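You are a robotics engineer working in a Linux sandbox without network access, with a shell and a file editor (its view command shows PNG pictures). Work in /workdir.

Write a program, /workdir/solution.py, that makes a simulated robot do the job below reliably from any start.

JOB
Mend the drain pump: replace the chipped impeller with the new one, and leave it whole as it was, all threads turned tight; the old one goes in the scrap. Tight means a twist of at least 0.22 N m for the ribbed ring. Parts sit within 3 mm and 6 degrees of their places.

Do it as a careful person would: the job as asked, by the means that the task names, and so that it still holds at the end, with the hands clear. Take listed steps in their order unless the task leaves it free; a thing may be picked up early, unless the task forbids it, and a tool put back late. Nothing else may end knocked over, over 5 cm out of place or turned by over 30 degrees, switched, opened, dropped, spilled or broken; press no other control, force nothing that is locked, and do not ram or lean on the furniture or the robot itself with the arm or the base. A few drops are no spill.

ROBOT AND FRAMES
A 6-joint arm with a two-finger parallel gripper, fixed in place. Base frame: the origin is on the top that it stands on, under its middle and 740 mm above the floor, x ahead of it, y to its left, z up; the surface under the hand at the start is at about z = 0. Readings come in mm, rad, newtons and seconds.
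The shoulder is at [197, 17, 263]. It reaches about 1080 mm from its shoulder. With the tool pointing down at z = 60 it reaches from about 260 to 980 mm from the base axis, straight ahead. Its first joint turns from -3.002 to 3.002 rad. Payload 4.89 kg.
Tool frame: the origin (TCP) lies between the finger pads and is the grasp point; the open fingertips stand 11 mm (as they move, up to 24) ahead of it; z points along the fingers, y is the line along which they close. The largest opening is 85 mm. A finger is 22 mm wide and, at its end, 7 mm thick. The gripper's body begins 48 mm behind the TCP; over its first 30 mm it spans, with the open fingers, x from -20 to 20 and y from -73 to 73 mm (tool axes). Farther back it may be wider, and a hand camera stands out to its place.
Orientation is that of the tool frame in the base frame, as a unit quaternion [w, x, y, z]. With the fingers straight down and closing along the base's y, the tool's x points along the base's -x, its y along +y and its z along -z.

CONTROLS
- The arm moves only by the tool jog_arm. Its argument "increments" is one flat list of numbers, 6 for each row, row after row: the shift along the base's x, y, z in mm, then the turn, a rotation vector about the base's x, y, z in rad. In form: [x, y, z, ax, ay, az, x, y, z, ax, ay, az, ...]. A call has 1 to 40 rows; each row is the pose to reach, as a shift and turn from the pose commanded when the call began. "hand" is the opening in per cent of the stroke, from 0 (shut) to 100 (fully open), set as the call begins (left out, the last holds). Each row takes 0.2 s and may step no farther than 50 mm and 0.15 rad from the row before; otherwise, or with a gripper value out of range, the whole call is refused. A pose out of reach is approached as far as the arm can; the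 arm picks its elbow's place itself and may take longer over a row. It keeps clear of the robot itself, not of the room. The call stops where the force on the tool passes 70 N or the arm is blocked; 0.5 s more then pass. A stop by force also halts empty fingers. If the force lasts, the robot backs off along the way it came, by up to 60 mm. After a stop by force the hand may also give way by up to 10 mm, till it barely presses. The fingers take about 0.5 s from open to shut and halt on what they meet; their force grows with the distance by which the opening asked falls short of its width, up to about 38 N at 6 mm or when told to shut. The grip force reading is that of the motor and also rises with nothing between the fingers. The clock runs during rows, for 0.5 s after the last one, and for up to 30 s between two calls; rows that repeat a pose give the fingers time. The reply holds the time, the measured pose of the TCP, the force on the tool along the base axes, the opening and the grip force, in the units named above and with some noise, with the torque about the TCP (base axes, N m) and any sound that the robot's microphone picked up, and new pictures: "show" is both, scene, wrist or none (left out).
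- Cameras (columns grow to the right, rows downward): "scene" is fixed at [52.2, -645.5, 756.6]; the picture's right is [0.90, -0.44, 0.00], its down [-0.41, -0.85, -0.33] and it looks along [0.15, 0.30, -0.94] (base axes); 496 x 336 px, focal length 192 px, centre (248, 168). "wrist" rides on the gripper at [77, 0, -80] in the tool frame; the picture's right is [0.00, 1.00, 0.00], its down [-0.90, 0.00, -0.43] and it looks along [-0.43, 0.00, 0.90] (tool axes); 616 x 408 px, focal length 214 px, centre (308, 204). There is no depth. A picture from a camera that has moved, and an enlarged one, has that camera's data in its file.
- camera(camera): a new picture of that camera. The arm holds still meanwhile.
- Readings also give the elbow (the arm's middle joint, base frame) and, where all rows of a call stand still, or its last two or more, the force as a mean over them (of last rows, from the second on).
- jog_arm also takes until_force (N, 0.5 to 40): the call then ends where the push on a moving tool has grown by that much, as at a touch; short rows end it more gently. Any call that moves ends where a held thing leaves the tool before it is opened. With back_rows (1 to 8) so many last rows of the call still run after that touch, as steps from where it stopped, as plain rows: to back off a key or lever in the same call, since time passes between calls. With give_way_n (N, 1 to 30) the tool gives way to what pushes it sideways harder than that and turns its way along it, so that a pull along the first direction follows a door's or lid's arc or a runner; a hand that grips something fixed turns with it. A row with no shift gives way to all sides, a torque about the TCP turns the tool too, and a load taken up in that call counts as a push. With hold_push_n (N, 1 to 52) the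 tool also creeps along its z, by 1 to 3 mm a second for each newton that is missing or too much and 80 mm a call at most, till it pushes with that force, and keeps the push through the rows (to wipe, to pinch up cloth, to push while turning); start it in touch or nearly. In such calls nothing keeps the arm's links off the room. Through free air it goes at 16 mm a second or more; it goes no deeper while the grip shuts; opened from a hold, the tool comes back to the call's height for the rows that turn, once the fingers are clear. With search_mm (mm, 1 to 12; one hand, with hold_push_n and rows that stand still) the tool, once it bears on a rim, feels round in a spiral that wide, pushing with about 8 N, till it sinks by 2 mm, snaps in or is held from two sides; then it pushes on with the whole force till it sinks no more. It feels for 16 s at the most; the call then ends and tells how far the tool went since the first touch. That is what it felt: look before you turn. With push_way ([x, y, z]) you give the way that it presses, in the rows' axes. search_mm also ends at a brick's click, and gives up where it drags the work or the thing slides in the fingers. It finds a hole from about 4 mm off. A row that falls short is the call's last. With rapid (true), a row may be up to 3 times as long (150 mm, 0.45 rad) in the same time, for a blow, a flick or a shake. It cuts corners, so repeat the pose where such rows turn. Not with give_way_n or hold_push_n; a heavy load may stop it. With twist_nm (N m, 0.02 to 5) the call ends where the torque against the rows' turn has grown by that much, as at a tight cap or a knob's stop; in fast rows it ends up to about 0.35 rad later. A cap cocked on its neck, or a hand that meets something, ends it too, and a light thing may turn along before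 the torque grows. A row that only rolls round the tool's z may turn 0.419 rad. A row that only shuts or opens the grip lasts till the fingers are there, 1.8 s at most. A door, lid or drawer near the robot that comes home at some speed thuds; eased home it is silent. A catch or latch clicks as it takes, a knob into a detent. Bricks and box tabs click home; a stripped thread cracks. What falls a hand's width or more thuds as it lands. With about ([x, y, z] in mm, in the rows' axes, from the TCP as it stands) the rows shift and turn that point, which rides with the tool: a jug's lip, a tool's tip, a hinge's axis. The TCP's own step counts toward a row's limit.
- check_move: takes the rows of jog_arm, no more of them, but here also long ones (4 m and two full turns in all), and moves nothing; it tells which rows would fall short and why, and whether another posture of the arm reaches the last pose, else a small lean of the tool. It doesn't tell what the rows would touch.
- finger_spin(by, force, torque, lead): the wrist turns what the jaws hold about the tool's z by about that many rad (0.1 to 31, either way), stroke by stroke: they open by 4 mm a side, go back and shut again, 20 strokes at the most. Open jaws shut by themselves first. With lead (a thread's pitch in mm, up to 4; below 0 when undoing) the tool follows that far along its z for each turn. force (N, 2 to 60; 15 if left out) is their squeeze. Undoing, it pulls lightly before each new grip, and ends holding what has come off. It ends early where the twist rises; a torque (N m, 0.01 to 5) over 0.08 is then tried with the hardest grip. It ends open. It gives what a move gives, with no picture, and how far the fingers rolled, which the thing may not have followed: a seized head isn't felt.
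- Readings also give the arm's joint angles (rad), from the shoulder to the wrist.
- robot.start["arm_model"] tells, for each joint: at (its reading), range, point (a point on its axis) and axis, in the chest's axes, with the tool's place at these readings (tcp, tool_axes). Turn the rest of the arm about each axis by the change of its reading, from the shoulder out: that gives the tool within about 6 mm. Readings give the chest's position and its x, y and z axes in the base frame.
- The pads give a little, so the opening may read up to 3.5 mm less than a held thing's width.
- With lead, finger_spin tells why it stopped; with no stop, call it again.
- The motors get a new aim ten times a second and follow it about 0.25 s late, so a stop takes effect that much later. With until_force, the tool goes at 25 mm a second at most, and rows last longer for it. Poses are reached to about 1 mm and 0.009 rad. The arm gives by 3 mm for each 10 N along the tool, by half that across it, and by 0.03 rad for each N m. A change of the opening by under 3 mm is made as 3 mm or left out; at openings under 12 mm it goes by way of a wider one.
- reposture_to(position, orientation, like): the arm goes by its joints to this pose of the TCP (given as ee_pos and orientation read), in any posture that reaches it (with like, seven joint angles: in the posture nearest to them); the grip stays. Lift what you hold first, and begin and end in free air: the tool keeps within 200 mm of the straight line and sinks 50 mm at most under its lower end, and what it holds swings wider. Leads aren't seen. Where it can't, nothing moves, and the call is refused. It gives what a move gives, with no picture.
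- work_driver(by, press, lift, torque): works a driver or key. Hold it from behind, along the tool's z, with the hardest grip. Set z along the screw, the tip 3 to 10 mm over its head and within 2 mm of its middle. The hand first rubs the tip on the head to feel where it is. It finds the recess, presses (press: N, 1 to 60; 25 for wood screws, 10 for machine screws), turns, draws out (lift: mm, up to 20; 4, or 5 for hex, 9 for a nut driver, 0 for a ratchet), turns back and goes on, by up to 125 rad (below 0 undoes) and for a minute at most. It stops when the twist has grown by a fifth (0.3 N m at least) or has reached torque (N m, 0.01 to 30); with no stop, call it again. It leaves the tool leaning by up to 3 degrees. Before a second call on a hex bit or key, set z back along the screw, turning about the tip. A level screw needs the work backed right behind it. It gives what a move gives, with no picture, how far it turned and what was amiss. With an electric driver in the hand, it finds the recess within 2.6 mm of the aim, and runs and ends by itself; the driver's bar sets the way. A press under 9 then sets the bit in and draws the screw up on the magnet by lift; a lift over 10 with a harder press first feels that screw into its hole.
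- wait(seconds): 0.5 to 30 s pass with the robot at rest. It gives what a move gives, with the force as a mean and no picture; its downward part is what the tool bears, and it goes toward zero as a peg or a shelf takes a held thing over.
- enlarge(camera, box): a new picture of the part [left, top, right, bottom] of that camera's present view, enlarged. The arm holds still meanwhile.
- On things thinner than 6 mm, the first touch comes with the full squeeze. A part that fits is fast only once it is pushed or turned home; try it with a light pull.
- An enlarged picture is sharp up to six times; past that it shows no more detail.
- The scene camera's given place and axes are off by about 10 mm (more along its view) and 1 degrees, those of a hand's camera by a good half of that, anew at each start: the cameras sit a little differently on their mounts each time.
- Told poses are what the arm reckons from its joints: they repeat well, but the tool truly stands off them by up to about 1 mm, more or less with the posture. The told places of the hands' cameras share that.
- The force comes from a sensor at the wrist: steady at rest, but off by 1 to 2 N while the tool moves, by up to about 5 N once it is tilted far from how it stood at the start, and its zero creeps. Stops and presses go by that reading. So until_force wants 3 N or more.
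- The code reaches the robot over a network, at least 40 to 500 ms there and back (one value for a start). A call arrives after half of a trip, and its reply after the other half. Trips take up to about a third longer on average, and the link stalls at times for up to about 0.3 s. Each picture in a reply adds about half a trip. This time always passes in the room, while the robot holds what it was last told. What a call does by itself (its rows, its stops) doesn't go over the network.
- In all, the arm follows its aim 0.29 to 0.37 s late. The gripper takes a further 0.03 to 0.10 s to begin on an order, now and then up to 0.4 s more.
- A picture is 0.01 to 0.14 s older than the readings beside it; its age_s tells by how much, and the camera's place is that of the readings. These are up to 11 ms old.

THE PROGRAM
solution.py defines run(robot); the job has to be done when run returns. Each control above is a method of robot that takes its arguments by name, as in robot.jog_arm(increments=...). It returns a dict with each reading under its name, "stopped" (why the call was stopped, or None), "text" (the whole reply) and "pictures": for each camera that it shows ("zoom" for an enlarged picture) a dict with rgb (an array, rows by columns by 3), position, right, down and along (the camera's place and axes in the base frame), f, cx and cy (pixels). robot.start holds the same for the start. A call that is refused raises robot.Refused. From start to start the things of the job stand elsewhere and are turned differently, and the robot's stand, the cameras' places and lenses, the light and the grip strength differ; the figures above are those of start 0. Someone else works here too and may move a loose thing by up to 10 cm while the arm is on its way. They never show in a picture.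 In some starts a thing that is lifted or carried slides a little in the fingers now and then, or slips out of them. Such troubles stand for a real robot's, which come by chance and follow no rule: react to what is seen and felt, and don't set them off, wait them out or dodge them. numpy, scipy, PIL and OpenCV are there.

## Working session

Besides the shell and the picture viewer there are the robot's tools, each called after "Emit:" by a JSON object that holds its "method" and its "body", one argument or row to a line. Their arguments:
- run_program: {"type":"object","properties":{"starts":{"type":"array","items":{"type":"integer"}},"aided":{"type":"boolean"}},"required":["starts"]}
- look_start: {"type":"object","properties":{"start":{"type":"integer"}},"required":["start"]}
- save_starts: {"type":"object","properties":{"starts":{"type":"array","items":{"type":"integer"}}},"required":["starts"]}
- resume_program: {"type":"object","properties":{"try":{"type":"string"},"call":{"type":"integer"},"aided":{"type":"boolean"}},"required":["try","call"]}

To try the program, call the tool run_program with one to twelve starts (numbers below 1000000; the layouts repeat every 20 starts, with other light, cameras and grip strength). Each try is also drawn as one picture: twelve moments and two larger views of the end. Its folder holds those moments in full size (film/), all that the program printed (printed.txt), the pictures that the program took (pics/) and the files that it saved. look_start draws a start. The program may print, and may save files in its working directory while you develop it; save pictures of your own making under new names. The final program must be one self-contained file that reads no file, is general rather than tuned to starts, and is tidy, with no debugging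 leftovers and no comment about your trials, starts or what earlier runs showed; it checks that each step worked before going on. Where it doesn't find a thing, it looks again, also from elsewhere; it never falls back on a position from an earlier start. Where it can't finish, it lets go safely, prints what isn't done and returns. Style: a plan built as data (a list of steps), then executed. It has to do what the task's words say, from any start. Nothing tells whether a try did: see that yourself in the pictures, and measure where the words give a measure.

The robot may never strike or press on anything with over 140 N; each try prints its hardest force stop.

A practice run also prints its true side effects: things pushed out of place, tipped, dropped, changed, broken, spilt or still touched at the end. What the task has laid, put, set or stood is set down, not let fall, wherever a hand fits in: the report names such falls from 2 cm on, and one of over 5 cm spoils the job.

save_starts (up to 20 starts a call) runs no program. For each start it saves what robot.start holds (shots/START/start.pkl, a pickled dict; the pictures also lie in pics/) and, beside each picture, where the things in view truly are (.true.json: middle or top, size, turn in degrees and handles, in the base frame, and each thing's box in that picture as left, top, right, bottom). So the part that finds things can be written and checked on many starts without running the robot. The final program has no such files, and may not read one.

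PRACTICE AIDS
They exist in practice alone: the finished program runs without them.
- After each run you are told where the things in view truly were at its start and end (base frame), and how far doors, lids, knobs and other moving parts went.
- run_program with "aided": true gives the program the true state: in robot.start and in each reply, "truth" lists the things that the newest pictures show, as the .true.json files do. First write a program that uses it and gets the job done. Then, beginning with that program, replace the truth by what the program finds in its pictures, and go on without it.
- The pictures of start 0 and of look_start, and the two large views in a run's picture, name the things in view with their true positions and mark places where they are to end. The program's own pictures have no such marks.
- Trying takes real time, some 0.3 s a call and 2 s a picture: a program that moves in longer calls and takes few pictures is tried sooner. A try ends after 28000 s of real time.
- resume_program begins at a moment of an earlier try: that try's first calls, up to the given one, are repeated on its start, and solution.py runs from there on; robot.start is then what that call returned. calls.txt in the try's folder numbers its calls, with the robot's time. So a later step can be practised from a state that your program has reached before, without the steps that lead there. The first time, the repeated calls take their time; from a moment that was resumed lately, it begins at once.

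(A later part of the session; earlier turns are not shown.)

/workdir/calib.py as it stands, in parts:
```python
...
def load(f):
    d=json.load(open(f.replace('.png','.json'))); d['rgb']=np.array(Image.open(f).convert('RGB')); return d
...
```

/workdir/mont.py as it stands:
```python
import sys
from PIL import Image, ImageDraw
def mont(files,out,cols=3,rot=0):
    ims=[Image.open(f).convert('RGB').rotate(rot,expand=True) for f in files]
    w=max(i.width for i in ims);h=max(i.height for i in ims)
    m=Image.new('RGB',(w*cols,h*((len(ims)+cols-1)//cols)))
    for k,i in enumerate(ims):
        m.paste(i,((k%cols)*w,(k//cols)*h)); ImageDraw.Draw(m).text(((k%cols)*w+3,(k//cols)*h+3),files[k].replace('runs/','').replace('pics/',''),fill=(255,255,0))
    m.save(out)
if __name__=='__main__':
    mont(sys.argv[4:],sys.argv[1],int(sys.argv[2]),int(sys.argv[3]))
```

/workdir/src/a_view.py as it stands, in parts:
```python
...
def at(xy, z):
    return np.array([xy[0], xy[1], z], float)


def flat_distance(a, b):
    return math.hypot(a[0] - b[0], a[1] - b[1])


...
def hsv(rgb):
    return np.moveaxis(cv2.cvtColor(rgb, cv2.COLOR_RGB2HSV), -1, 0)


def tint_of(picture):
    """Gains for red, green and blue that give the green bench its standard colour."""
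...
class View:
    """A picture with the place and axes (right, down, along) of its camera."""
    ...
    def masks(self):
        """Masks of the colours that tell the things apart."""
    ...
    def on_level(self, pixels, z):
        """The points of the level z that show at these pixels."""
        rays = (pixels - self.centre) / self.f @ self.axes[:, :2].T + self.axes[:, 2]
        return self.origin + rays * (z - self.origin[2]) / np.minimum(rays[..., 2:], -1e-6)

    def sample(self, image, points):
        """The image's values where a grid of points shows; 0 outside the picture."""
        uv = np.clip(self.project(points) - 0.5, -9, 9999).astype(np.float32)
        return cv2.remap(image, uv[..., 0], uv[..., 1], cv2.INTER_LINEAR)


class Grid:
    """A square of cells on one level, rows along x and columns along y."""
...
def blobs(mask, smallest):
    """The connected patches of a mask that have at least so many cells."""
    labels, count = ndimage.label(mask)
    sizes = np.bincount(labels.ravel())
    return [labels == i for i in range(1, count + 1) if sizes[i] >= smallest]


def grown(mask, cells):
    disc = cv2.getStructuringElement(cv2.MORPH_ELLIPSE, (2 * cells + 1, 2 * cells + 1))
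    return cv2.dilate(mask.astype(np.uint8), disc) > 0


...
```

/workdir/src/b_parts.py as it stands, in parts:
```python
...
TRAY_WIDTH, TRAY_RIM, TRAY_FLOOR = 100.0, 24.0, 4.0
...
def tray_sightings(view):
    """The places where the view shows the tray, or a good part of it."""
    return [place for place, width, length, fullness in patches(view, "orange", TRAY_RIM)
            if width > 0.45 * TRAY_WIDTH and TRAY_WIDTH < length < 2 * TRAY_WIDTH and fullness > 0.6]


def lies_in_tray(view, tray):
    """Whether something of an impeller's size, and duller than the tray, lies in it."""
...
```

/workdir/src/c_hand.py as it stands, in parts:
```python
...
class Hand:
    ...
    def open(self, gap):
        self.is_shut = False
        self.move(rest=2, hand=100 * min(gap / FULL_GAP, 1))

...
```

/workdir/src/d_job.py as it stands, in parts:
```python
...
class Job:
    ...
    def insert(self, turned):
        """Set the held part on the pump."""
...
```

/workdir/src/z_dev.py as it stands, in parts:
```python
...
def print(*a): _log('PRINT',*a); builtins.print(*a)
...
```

Emit:
{"method": "run_program", "body": {
  "starts": [4023,4024,4025,4026,4027,4028,4029,4030,4031,4032,4033,4034]
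}}

```text
start 4023: the program ran to its end; ended at 595 s after 274 calls; force stops 0; side effects: none; picture: runs/057_start4023/film.png
truly, at the start (base frame, mm): new impeller middle [149.0, -558.0, 12.0], turned 122.0 degrees; pump housing middle [255.0, -500.0, 111.0], turned -90.0 degrees; ribbed ring middle [255.0, -500.0, 76.0], turned -90.0 degrees; scrap top [119.0, -666.0, 4.0], turned -165.0 degrees
truly, at the end (base frame, mm): pump housing middle [255.0, -500.0, 111.0], turned -90.0 degrees; ribbed ring middle [255.0, -500.0, 76.0], turned -154.0 degrees; chipped impeller middle [119.0, -666.0, 16.0], turned -54.0 degrees; scrap top [119.0, -666.0, 4.0], turned -165.0 degrees; drain pump leaflet middle [534.0, -632.0, 133.0], turned -69.0 degrees; scrap tray middle [119.0, -666.0, 13.0], turned -165.0 degrees
The pump is mended.

start 4024: the program ran to its end; ended at 545 s after 288 calls; force stops 0; side effects: none; picture: runs/057_start4024/film.png
truly, at the start (base frame, mm): new impeller middle [215.0, -543.0, 12.0], turned 112.0 degrees; pump housing middle [305.0, -450.0, 111.0], turned -90.0 degrees; ribbed ring middle [305.0, -450.0, 76.0], turned -90.0 degrees; scrap top [355.0, -724.0, 4.0], turned 14.0 degrees
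truly, at the end (base frame, mm): pump housing middle [305.0, -450.0, 111.0], turned -90.0 degrees; ribbed ring middle [305.0, -450.0, 76.0], turned -153.0 degrees; chipped impeller middle [354.0, -724.0, 16.0], turned -90.0 degrees; scrap top [355.0, -724.0, 4.0], turned 14.0 degrees; drain pump leaflet middle [551.0, -381.0, 133.0], turned -72.0 degrees; scrap tray middle [355.0, -724.0, 13.0], turned 14.0 degrees
The pump is mended.

start 4025: the program ran to its end; ended at 598 s after 270 calls; force stops 0; side effects: none; picture: runs/057_start4025/film.png
truly, at the start (base frame, mm): new impeller middle [310.0, -581.0, 12.0], turned -139.0 degrees; pump housing middle [255.0, -400.0, 111.0], turned -90.0 degrees; ribbed ring middle [255.0, -400.0, 76.0], turned -90.0 degrees; scrap top [247.0, -761.0, 4.0], turned -97.0 degrees
truly, at the end (base frame, mm): pump housing middle [255.0, -400.0, 111.0], turned -90.0 degrees; ribbed ring middle [255.0, -400.0, 76.0], turned -152.0 degrees; chipped impeller middle [248.0, -763.0, 16.0], turned -180.0 degrees; scrap top [247.0, -761.0, 4.0], turned -97.0 degrees; drain pump leaflet middle [515.0, -481.0, 133.0], turned -71.0 degrees
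The pump is mended.

start 4026: the program ran to its end; ended at 563 s after 269 calls; force stops 0; side effects: none; picture: runs/057_start4026/film.png
truly, at the start (base frame, mm): new impeller middle [365.0, -739.0, 12.0], turned 166.0 degrees; pump housing middle [305.0, -600.0, 111.0], turned -90.0 degrees; ribbed ring middle [305.0, -600.0, 76.0], turned -90.0 degrees; scrap top [284.0, -884.0, 4.0], turned -90.0 degrees
truly, at the end (base frame, mm): pump housing middle [304.0, -600.0, 111.0], turned -90.0 degrees; ribbed ring middle [305.0, -600.0, 76.0], turned -155.0 degrees; chipped impeller middle [285.0, -884.0, 16.0], turned -179.0 degrees; scrap top [284.0, -884.0, 4.0], turned -90.0 degrees; drain pump leaflet middle [576.0, -493.0, 133.0], turned -79.0 degrees; scrap tray middle [284.0, -884.0, 13.0], turned -90.0 degrees
The pump is mended.

start 4027: the program ran to its end; ended at 570 s after 267 calls; force stops 0; side effects: none; picture: runs/057_start4027/film.png
truly, at the start (base frame, mm): new impeller middle [320.0, -348.0, 12.0], turned 179.0 degrees; pump housing middle [255.0, -450.0, 111.0], turned -90.0 degrees; ribbed ring middle [255.0, -450.0, 76.0], turned -90.0 degrees; scrap top [214.0, -785.0, 4.0], turned -90.0 degrees; drain pump leaflet middle [502.0, -441.0, 133.0], turned -95.0 degrees
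truly, at the end (base frame, mm): pump housing middle [255.0, -450.0, 111.0], turned -90.0 degrees; ribbed ring middle [255.0, -450.0, 76.0], turned -153.0 degrees; chipped impeller middle [215.0, -784.0, 16.0], turned -179.0 degrees; scrap top [214.0, -785.0, 4.0], turned -90.0 degrees; drain pump leaflet middle [502.0, -441.0, 133.0], turned -95.0 degrees
The pump is mended.

start 4028: the program ran to its end; ended at 575 s after 261 calls; force stops 0; side effects: none; picture: runs/057_start4028/film.png
truly, at the start (base frame, mm): new impeller middle [238.0, -632.0, 12.0], turned -29.0 degrees; pump housing middle [305.0, -500.0, 111.0], turned -90.0 degrees; ribbed ring middle [305.0, -500.0, 76.0], turned -90.0 degrees; scrap top [311.0, -762.0, 4.0], turned -98.0 degrees
truly, at the end (base frame, mm): pump housing middle [305.0, -500.0, 111.0], turned -90.0 degrees; ribbed ring middle [305.0, -500.0, 76.0], turned -148.0 degrees; chipped impeller middle [311.0, -761.0, 16.0], turned -150.0 degrees; scrap top [311.0, -762.0, 4.0], turned -98.0 degrees; drain pump leaflet middle [575.0, -602.0, 133.0], turned -110.0 degrees; scrap tray middle [311.0, -762.0, 13.0], turned -98.0 degrees
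The pump is mended.

start 4029: the program ran to its end; ended at 543 s after 268 calls; force stops 0; side effects: none; picture: runs/057_start4029/film.png
truly, at the start (base frame, mm): new impeller middle [278.0, -713.0, 12.0], turned -153.0 degrees; pump housing middle [255.0, -550.0, 111.0], turned -90.0 degrees; ribbed ring middle [255.0, -550.0, 76.0], turned -90.0 degrees; scrap top [263.0, -884.0, 4.0], turned -94.0 degrees
truly, at the end (base frame, mm): pump housing middle [255.0, -550.0, 111.0], turned -90.0 degrees; ribbed ring middle [255.0, -550.0, 76.0], turned -154.0 degrees; chipped impeller middle [263.0, -884.0, 16.0], turned -119.0 degrees; scrap top [263.0, -884.0, 4.0], turned -94.0 degrees; drain pump leaflet middle [538.0, -668.0, 133.0], turned -104.0 degrees
The pump is mended.

start 4030: the program ran to its end; ended at 665 s after 324 calls; force stops 0; side effects: none; picture: runs/057_start4030/film.png
truly, at the start (base frame, mm): new impeller middle [157.0, -589.0, 12.0], turned -3.0 degrees; pump housing middle [305.0, -450.0, 111.0], turned -90.0 degrees; ribbed ring middle [305.0, -450.0, 76.0], turned -90.0 degrees; scrap top [236.0, -790.0, 4.0], turned -83.0 degrees; drain pump leaflet middle [564.0, -441.0, 133.0], turned -80.0 degrees
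truly, at the end (base frame, mm): pump housing middle [305.0, -450.0, 111.0], turned -91.0 degrees; ribbed ring middle [305.0, -450.0, 76.0], turned 30.0 degrees; chipped impeller middle [236.0, -791.0, 16.0], turned -180.0 degrees; scrap top [236.0, -790.0, 4.0], turned -83.0 degrees; drain pump leaflet middle [564.0, -441.0, 133.0], turned -80.0 degrees
Setback: stopped in row 5: the held thing left the tool; the commanded pose is now the measured one
The pump is mended.

start 4031: the program ran to its end; ended at 528 s after 262 calls; force stops 0; side effects: none; picture: runs/057_start4031/film.png
truly, at the start (base frame, mm): new impeller middle [426.0, -552.0, 12.0], turned 150.0 degrees; pump housing middle [305.0, -500.0, 111.0], turned -90.0 degrees; ribbed ring middle [305.0, -500.0, 76.0], turned -90.0 degrees; scrap top [362.0, -854.0, 4.0], turned -68.0 degrees; drain pump leaflet middle [594.0, -531.0, 133.0], turned -85.0 degrees
truly, at the end (base frame, mm): pump housing middle [305.0, -500.0, 111.0], turned -90.0 degrees; ribbed ring middle [305.0, -500.0, 76.0], turned -154.0 degrees; chipped impeller middle [362.0, -857.0, 16.0], turned -150.0 degrees; scrap top [362.0, -854.0, 4.0], turned -68.0 degrees; drain pump leaflet middle [594.0, -531.0, 133.0], turned -85.0 degrees
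The pump is mended.

start 4032: the program ran to its end; ended at 534 s after 277 calls; force stops 0; side effects: none; picture: runs/057_start4032/film.png
truly, at the start (base frame, mm): new impeller middle [205.0, -536.0, 12.0], turned -145.0 degrees; pump housing middle [305.0, -550.0, 111.0], turned -90.0 degrees; ribbed ring middle [305.0, -550.0, 76.0], turned -90.0 degrees; scrap top [261.0, -769.0, 4.0], turned -26.0 degrees; scrap tray middle [261.0, -769.0, 13.0], turned -26.0 degrees
truly, at the end (base frame, mm): pump housing middle [305.0, -550.0, 111.0], turned -90.0 degrees; ribbed ring middle [305.0, -550.0, 76.0], turned -153.0 degrees; chipped impeller middle [261.0, -769.0, 16.0], turned -113.0 degrees; scrap top [261.0, -769.0, 4.0], turned -26.0 degrees; scrap tray middle [261.0, -769.0, 13.0], turned -26.0 degrees; drain pump leaflet middle [660.0, -578.0, 133.0], turned -89.0 degrees
The pump is mended.

start 4033: the program ran to its end; ended at 614 s after 287 calls; force stops 0; side effects: none; picture: runs/057_start4033/film.png
truly, at the start (base frame, mm): new impeller middle [392.0, -487.0, 12.0], turned 10.0 degrees; pump housing middle [305.0, -500.0, 111.0], turned -90.0 degrees; ribbed ring middle [305.0, -500.0, 76.0], turned -90.0 degrees; scrap top [204.0, -740.0, 4.0], turned -130.0 degrees; drain pump leaflet middle [643.0, -562.0, 133.0], turned -93.0 degrees
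truly, at the end (base frame, mm): pump housing middle [305.0, -500.0, 111.0], turned -90.0 degrees; ribbed ring middle [305.0, -500.0, 76.0], turned -155.0 degrees; chipped impeller middle [203.0, -739.0, 16.0], turned -29.0 degrees; scrap top [204.0, -740.0, 4.0], turned -130.0 degrees; drain pump leaflet middle [643.0, -562.0, 133.0], turned -93.0 degrees; scrap tray middle [204.0, -740.0, 13.0], turned -130.0 degrees
The pump is mended.

start 4034: the program ran to its end; ended at 544 s after 290 calls; force stops 0; side effects: none; picture: runs/057_start4034/film.png
truly, at the start (base frame, mm): new impeller middle [287.0, -562.0, 12.0], turned -59.0 degrees; pump housing middle [255.0, -450.0, 111.0], turned -90.0 degrees; ribbed ring middle [255.0, -450.0, 76.0], turned -90.0 degrees; scrap top [196.0, -718.0, 4.0], turned -51.0 degrees; scrap tray middle [196.0, -718.0, 13.0], turned -51.0 degrees; drain pump leaflet middle [487.0, -543.0, 133.0], turned -105.0 degrees
truly, at the end (base frame, mm): pump housing middle [255.0, -449.0, 111.0], turned -90.0 degrees; ribbed ring middle [255.0, -450.0, 76.0], turned -148.0 degrees; chipped impeller middle [196.0, -718.0, 16.0], turned -139.0 degrees; scrap top [196.0, -718.0, 4.0], turned -51.0 degrees; drain pump leaflet middle [487.0, -543.0, 133.0], turned -105.0 degrees; scrap tray middle [196.0, -718.0, 13.0], turned -51.0 degrees
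The pump is mended.
```

```bash
cd /workdir && ls runs/057_start4030/film | tr '\n' ' '; echo; ls runs/056_start4014/pics/*.png | xargs -n1 basename | tr '\n' ' '; echo; python3 mont.py /tmp/m.png 4 0 $(for d in 056_start4018 057_start4030 057_start4031; do ls runs/$d/pics/*_zoom.png | tail -2; done) $(ls runs/056_start4014/pics/*_zoom.png | tail -2); python3 -c "
from PIL import Image
i=Image.open('/tmp/m.png'); i.resize((i.width*2//3,i.height*2//3)).save('/tmp/m.png')"
```

```text
00_0s.png 01_24s.png 02_49s.png 03_74s.png 04_96s.png 05_175s.png 06_205s.png 07_260s.png 08_325s.png 09_408s.png 10_506s.png 11_665s.png 
000_scene.png 000_wrist.png 004_wrist.png 007_wrist.png 008_zoom.png 010_zoom.png 014_zoom.png 017_zoom.png 019_zoom.png 023_zoom.png 025_zoom.png 028_zoom.png 030_zoom.png 036_wrist.png 040_wrist.png 042_wrist.png 045_wrist.png 047_wrist.png 050_wrist.png 052_wrist.png 055_wrist.png 057_wrist.png 058_zoom.png 061_wrist.png 063_wrist.png 068_zoom.png 072_zoom.png 078_zoom.png 118_zoom.png 123_zoom.png 158_zoom.png 164_zoom.png 175_wrist.png 186_wrist.png 187_zoom.png 189_wrist.png 191_wrist.png 193_wrist.png 196_wrist.png 197_zoom.png 201_zoom.png 206_zoom.png 214_zoom.png 220_zoom.png 240_zoom.png 258_zoom.png 265_zoom.png 272_zoom.png 279_zoom.png 286_zoom.png 290_zoom.png 296_zoom.png 304_zoom.png 307_zoom.png 347_zoom.png 350_zoom.png 
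```

View /workdir/runs/057_start4030/film.png

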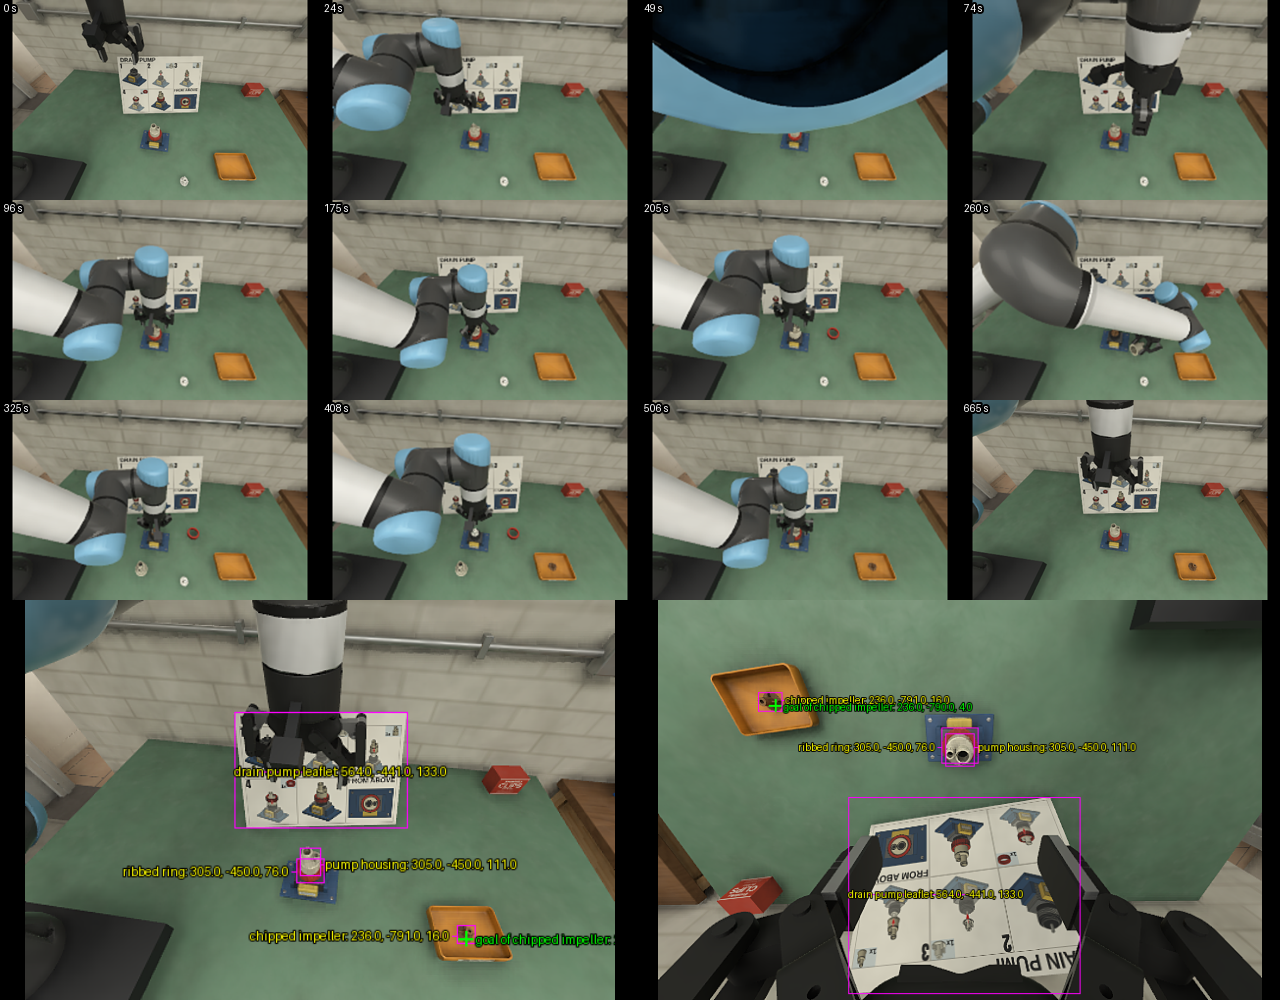

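View /tmp/m.png

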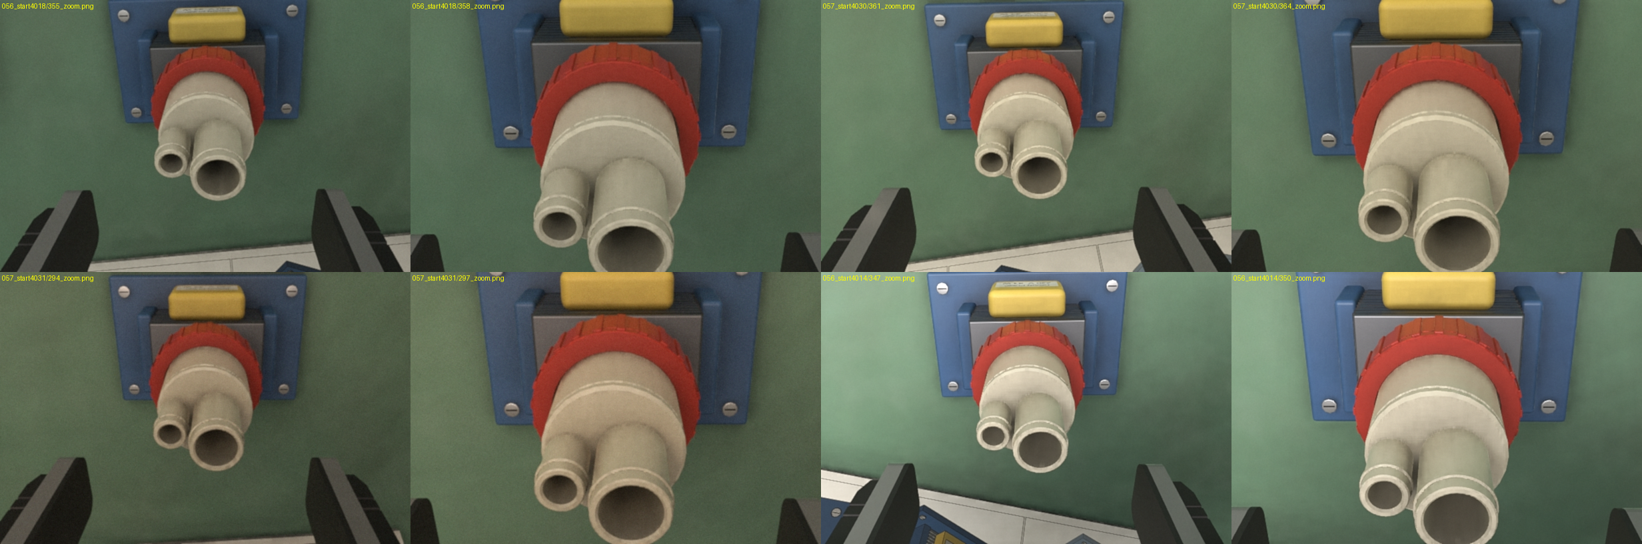

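```bash
cd /workdir && cat > /tmp/t.py <<'EOF'
import sys; sys.path.insert(0,'/workdir')
from calib import *
exec(open('src/b_parts.py').read())
import os
def stats(view,tray):
    grid = Grid(at(tray, TRAY_RIM / 2), TRAY_WIDTH, 1.0)
    orange = ndimage.binary_fill_holes(view.sample(view.masks["orange"].astype(np.uint8), grid.points))
    inside = grown(~grown(~orange, 22), 17); _,sat,val = hsv(view.sample(view.rgb, grid.points))
    if not inside.any(): return None
    m=np.median(sat[inside]); c=sat*val/np.median((sat*val)[inside])
    return round(float(m),2),int(inside.sum()),[max([0]+[int(b.sum()) for b in blobs(inside&(sat<0.95*m)&(c<f),1)]) for f in (0.6,0.72,0.8,0.9)],[max([0]+[int(b.sum()) for b in blobs(inside&(c<f),1)]) for f in (0.6,0.72,0.8)]
for d in ['runs/056_start4014','runs/053_start3007']+sorted(glob.glob('runs/057_*')):
    fs=sorted(glob.glob(d+'/pics/*.png'))
    for a,b in zip(fs,fs[1:]):
        if 'wrist' in a and 'zoom' in b and int(os.path.basename(b)[:3])>150:
            w=View(load(a)); t=tray_sightings(w)
            if not t: continue
            v=View(load(b),tint=tint_of(load(a)))
            c=v.on_level(np.array([308.,204.]),0); t=min(t,key=lambda p:flat_distance(p,c))
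            if flat_distance(t,c)<15: print(b,stats(v,t),lies_in_tray(v,t))
EOF
python3 /tmp/t.py; python3 mont.py /tmp/m.png 3 0 runs/056_start4014/pics/187_zoom.png runs/056_start4014/pics/197_zoom.png runs/056_start4014/pics/201_zoom.png
```

```text
runs/056_start4014/pics/187_zoom.png (0.49, 11741, [5, 25, 25, 1007], [118, 329, 542]) False
runs/056_start4014/pics/197_zoom.png (0.49, 11717, [11, 24, 25, 1055], [114, 390, 535]) False
runs/053_start3007/pics/164_zoom.png (0.5, 11466, [27, 99, 148, 672], [200, 484, 579]) False
runs/053_start3007/pics/167_zoom.png (0.54, 11875, [101, 282, 391, 398], [350, 586, 749]) True
runs/057_start4023/pics/174_zoom.png (0.67, 12274, [548, 708, 724, 743], [557, 754, 1064]) True
runs/057_start4024/pics/177_zoom.png (0.63, 12797, [535, 691, 706, 730], [576, 825, 1120]) True
runs/057_start4025/pics/168_zoom.png (0.62, 12328, [276, 674, 697, 714], [561, 1343, 1666]) True
runs/057_start4026/pics/166_zoom.png (0.64, 13996, [522, 705, 732, 780], [686, 1546, 1995]) True
runs/057_start4027/pics/165_zoom.png (0.63, 12530, [522, 674, 696, 733], [577, 1042, 1479]) True
runs/057_start4028/pics/166_zoom.png (0.6, 13305, [283, 661, 676, 714], [580, 1289, 1681]) True
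runs/057_start4029/pics/163_zoom.png (0.7, 12182, [550, 684, 704, 717], [569, 1137, 1602]) True
runs/057_start4030/pics/225_zoom.png (0.63, 12568, [515, 684, 709, 732], [591, 1242, 1685]) True
runs/057_start4031/pics/162_zoom.png (0.65, 12816, [480, 631, 678, 721], [708, 1292, 1618]) True
runs/057_start4032/pics/165_zoom.png (0.63, 12074, [522, 665, 678, 708], [555, 749, 1997]) True
runs/057_start4033/pics/161_zoom.png (0.6, 12376, [475, 649, 672, 715], [540, 752, 787]) True
runs/057_start4034/pics/187_zoom.png (0.63, 12214, [524, 667, 692, 723], [576, 1206, 1597]) True
```

View /tmp/m.png

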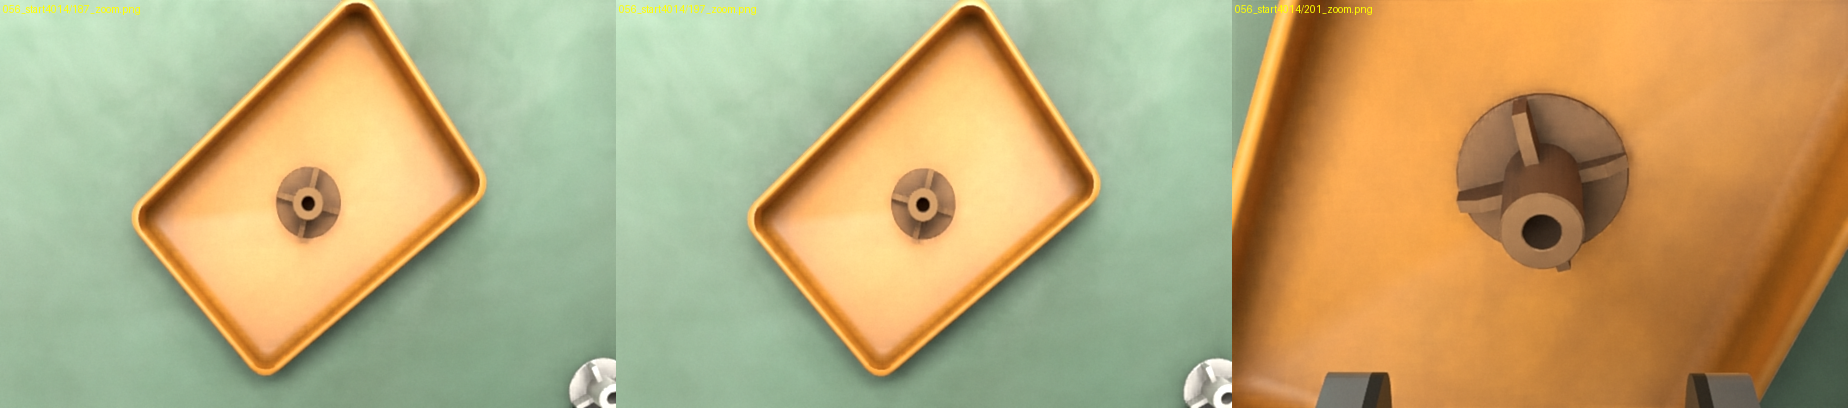

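```bash
cd /workdir && md5sum solution.py runs/057_start4034/solution.py runs/055_start3004/solution.py && grep -nE "open\(['\"]|pickle|truth|debug|TODO|trial|import os|import sys" solution.py; grep -n "print(" solution.py; grep -n "#" solution.py | grep -v "^.*# ----" | cut -c1-140; cat runs/05[567]_*/printed.txt | sort | uniq -c
```

```text
3ec91faae9fe193b560cc0c18c17068d  solution.py
3ec91faae9fe193b560cc0c18c17068d  runs/057_start4034/solution.py
3ec91faae9fe193b560cc0c18c17068d  runs/055_start3004/solution.py
1359:            print(f"Setback: {setback}")
1371:            print(f"Could not {step.words}: {trouble}")
1375:    print("Not done: " + "; ".join(step.words for step in undone) if undone else "The pump is mended.")
19:# The pump, measured from its axis and from the bench.
22:MOTOR = [(48.0, 66.0), (27.0, 108.0)]  # radius and top of the body, and of the neck with an impeller
24:PUSH = 45.0  # N on the impeller
25:TWIST = 0.33  # N m on the ring: half as much again as the job asks for
27:HOVER = 60.0  # over the grip: the hand looks at a part from there
28:CARRY = 140.0  # a held part clears the loose ones at this height of the TCP
29:CRUISE = 195.0  # the hand clears the pump at this height
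30:HIGH = 350.0  # the hand clears everything on the bench at this height
31:REACH = 1000.0  # from the base
33:WALL_GAP = 120.0  # kept from the bench's edges, where walls may stand
221:    for share in (0.6, 0.75, 0.4, 0.25):  # glare and colour casts shift the contrast
261:        out = list(guess[:6] * np.repeat([0.005, 2.5], 3))  # of mount errors that fit alike, the smallest
269:        return None  # only views from both sides tell a shift of the camera from one of the pump
298:        free |= np.logical_or.accumulate(ndimage.minimum_filter(free, (3, 3, 1)), 2)  # nothing floats
330:# A pose is (x, y, z, yaw) of the middle of a part's underside. An edge is a list of
331:# (point, tangent, side) in the part's frame; it shows only to a camera on that side.
355:    solids: list  # the corners of each convex piece
358:    symmetry: float  # the turn after which it looks the same; 0 if it is round
359:    width: float  # between the shut fingers
360:    opening: float  # of the fingers that go round it
361:    grip: float  # the TCP's height over its underside
362:    waist: float  # the point of its axis by which it is taken when it has fallen over
363:    seat: float  # its underside's height in the finished pump
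364:    rest: float  # the height to which it sinks on the pump under a light push
365:    bore: tuple = ()  # the circles that narrow the hole through it
393:RING_MOUTH = rim(25, 20)  # shows only if the ring lies upside down
549:EMPTY = 5.0  # shut fingers hold nothing below this gap
551:POSTURE = [0.2, 0.0, 1.6, 1.8, math.pi / 2]  # the inner joints: elbow up, wrist over the tool
552:LEANS = np.radians([-30, 0, 25, 50])  # that keep the hand and its camera off the bench
628:        if abs(swing[2] - (yaw - self.yaw)) > math.pi:  # the wrist has to go the long way round
755:        self.heading = 0.0  # the hand's usual yaw
757:        self.ring_level = None  # the TCP's height for turning the ring
758:        self.poses = {}  # where each part that isn't held was last seen
759:        self.homes = {}  # how each part has to sit in the pump
760:        self.obstacles = []  # (place, radius, top) of what was felt but not seen
761:        self.tried_yaws = []  # with which the hand did not get hold of a part
762:        self.left_axis = Z  # with which a fallen part was last set down
764:        self.left_at = {}  # where each part was let go or lost
766:    # Looking
913:    # Keeping clear of things
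987:    # Taking and putting
1008:        if hand.gap > 2 * part.width:  # on the vanes of an impeller that perches on the shaft's tip
1079:            axis = -axis  # on edge, its two faces look much alike
1231:    # The steps
1333:    vital: bool = True  # for the steps that follow
      1 Setback: stopped in row 19: the held thing left the tool; the commanded pose is now the measured one
      2 Setback: stopped in row 5: the held thing left the tool; the commanded pose is now the measured one
      1 Setback: stopped in row 8: the held thing left the tool; the commanded pose is now the measured one
      1 Setback: the chipped impeller does not show in the tray
     36 The pump is mended.
```

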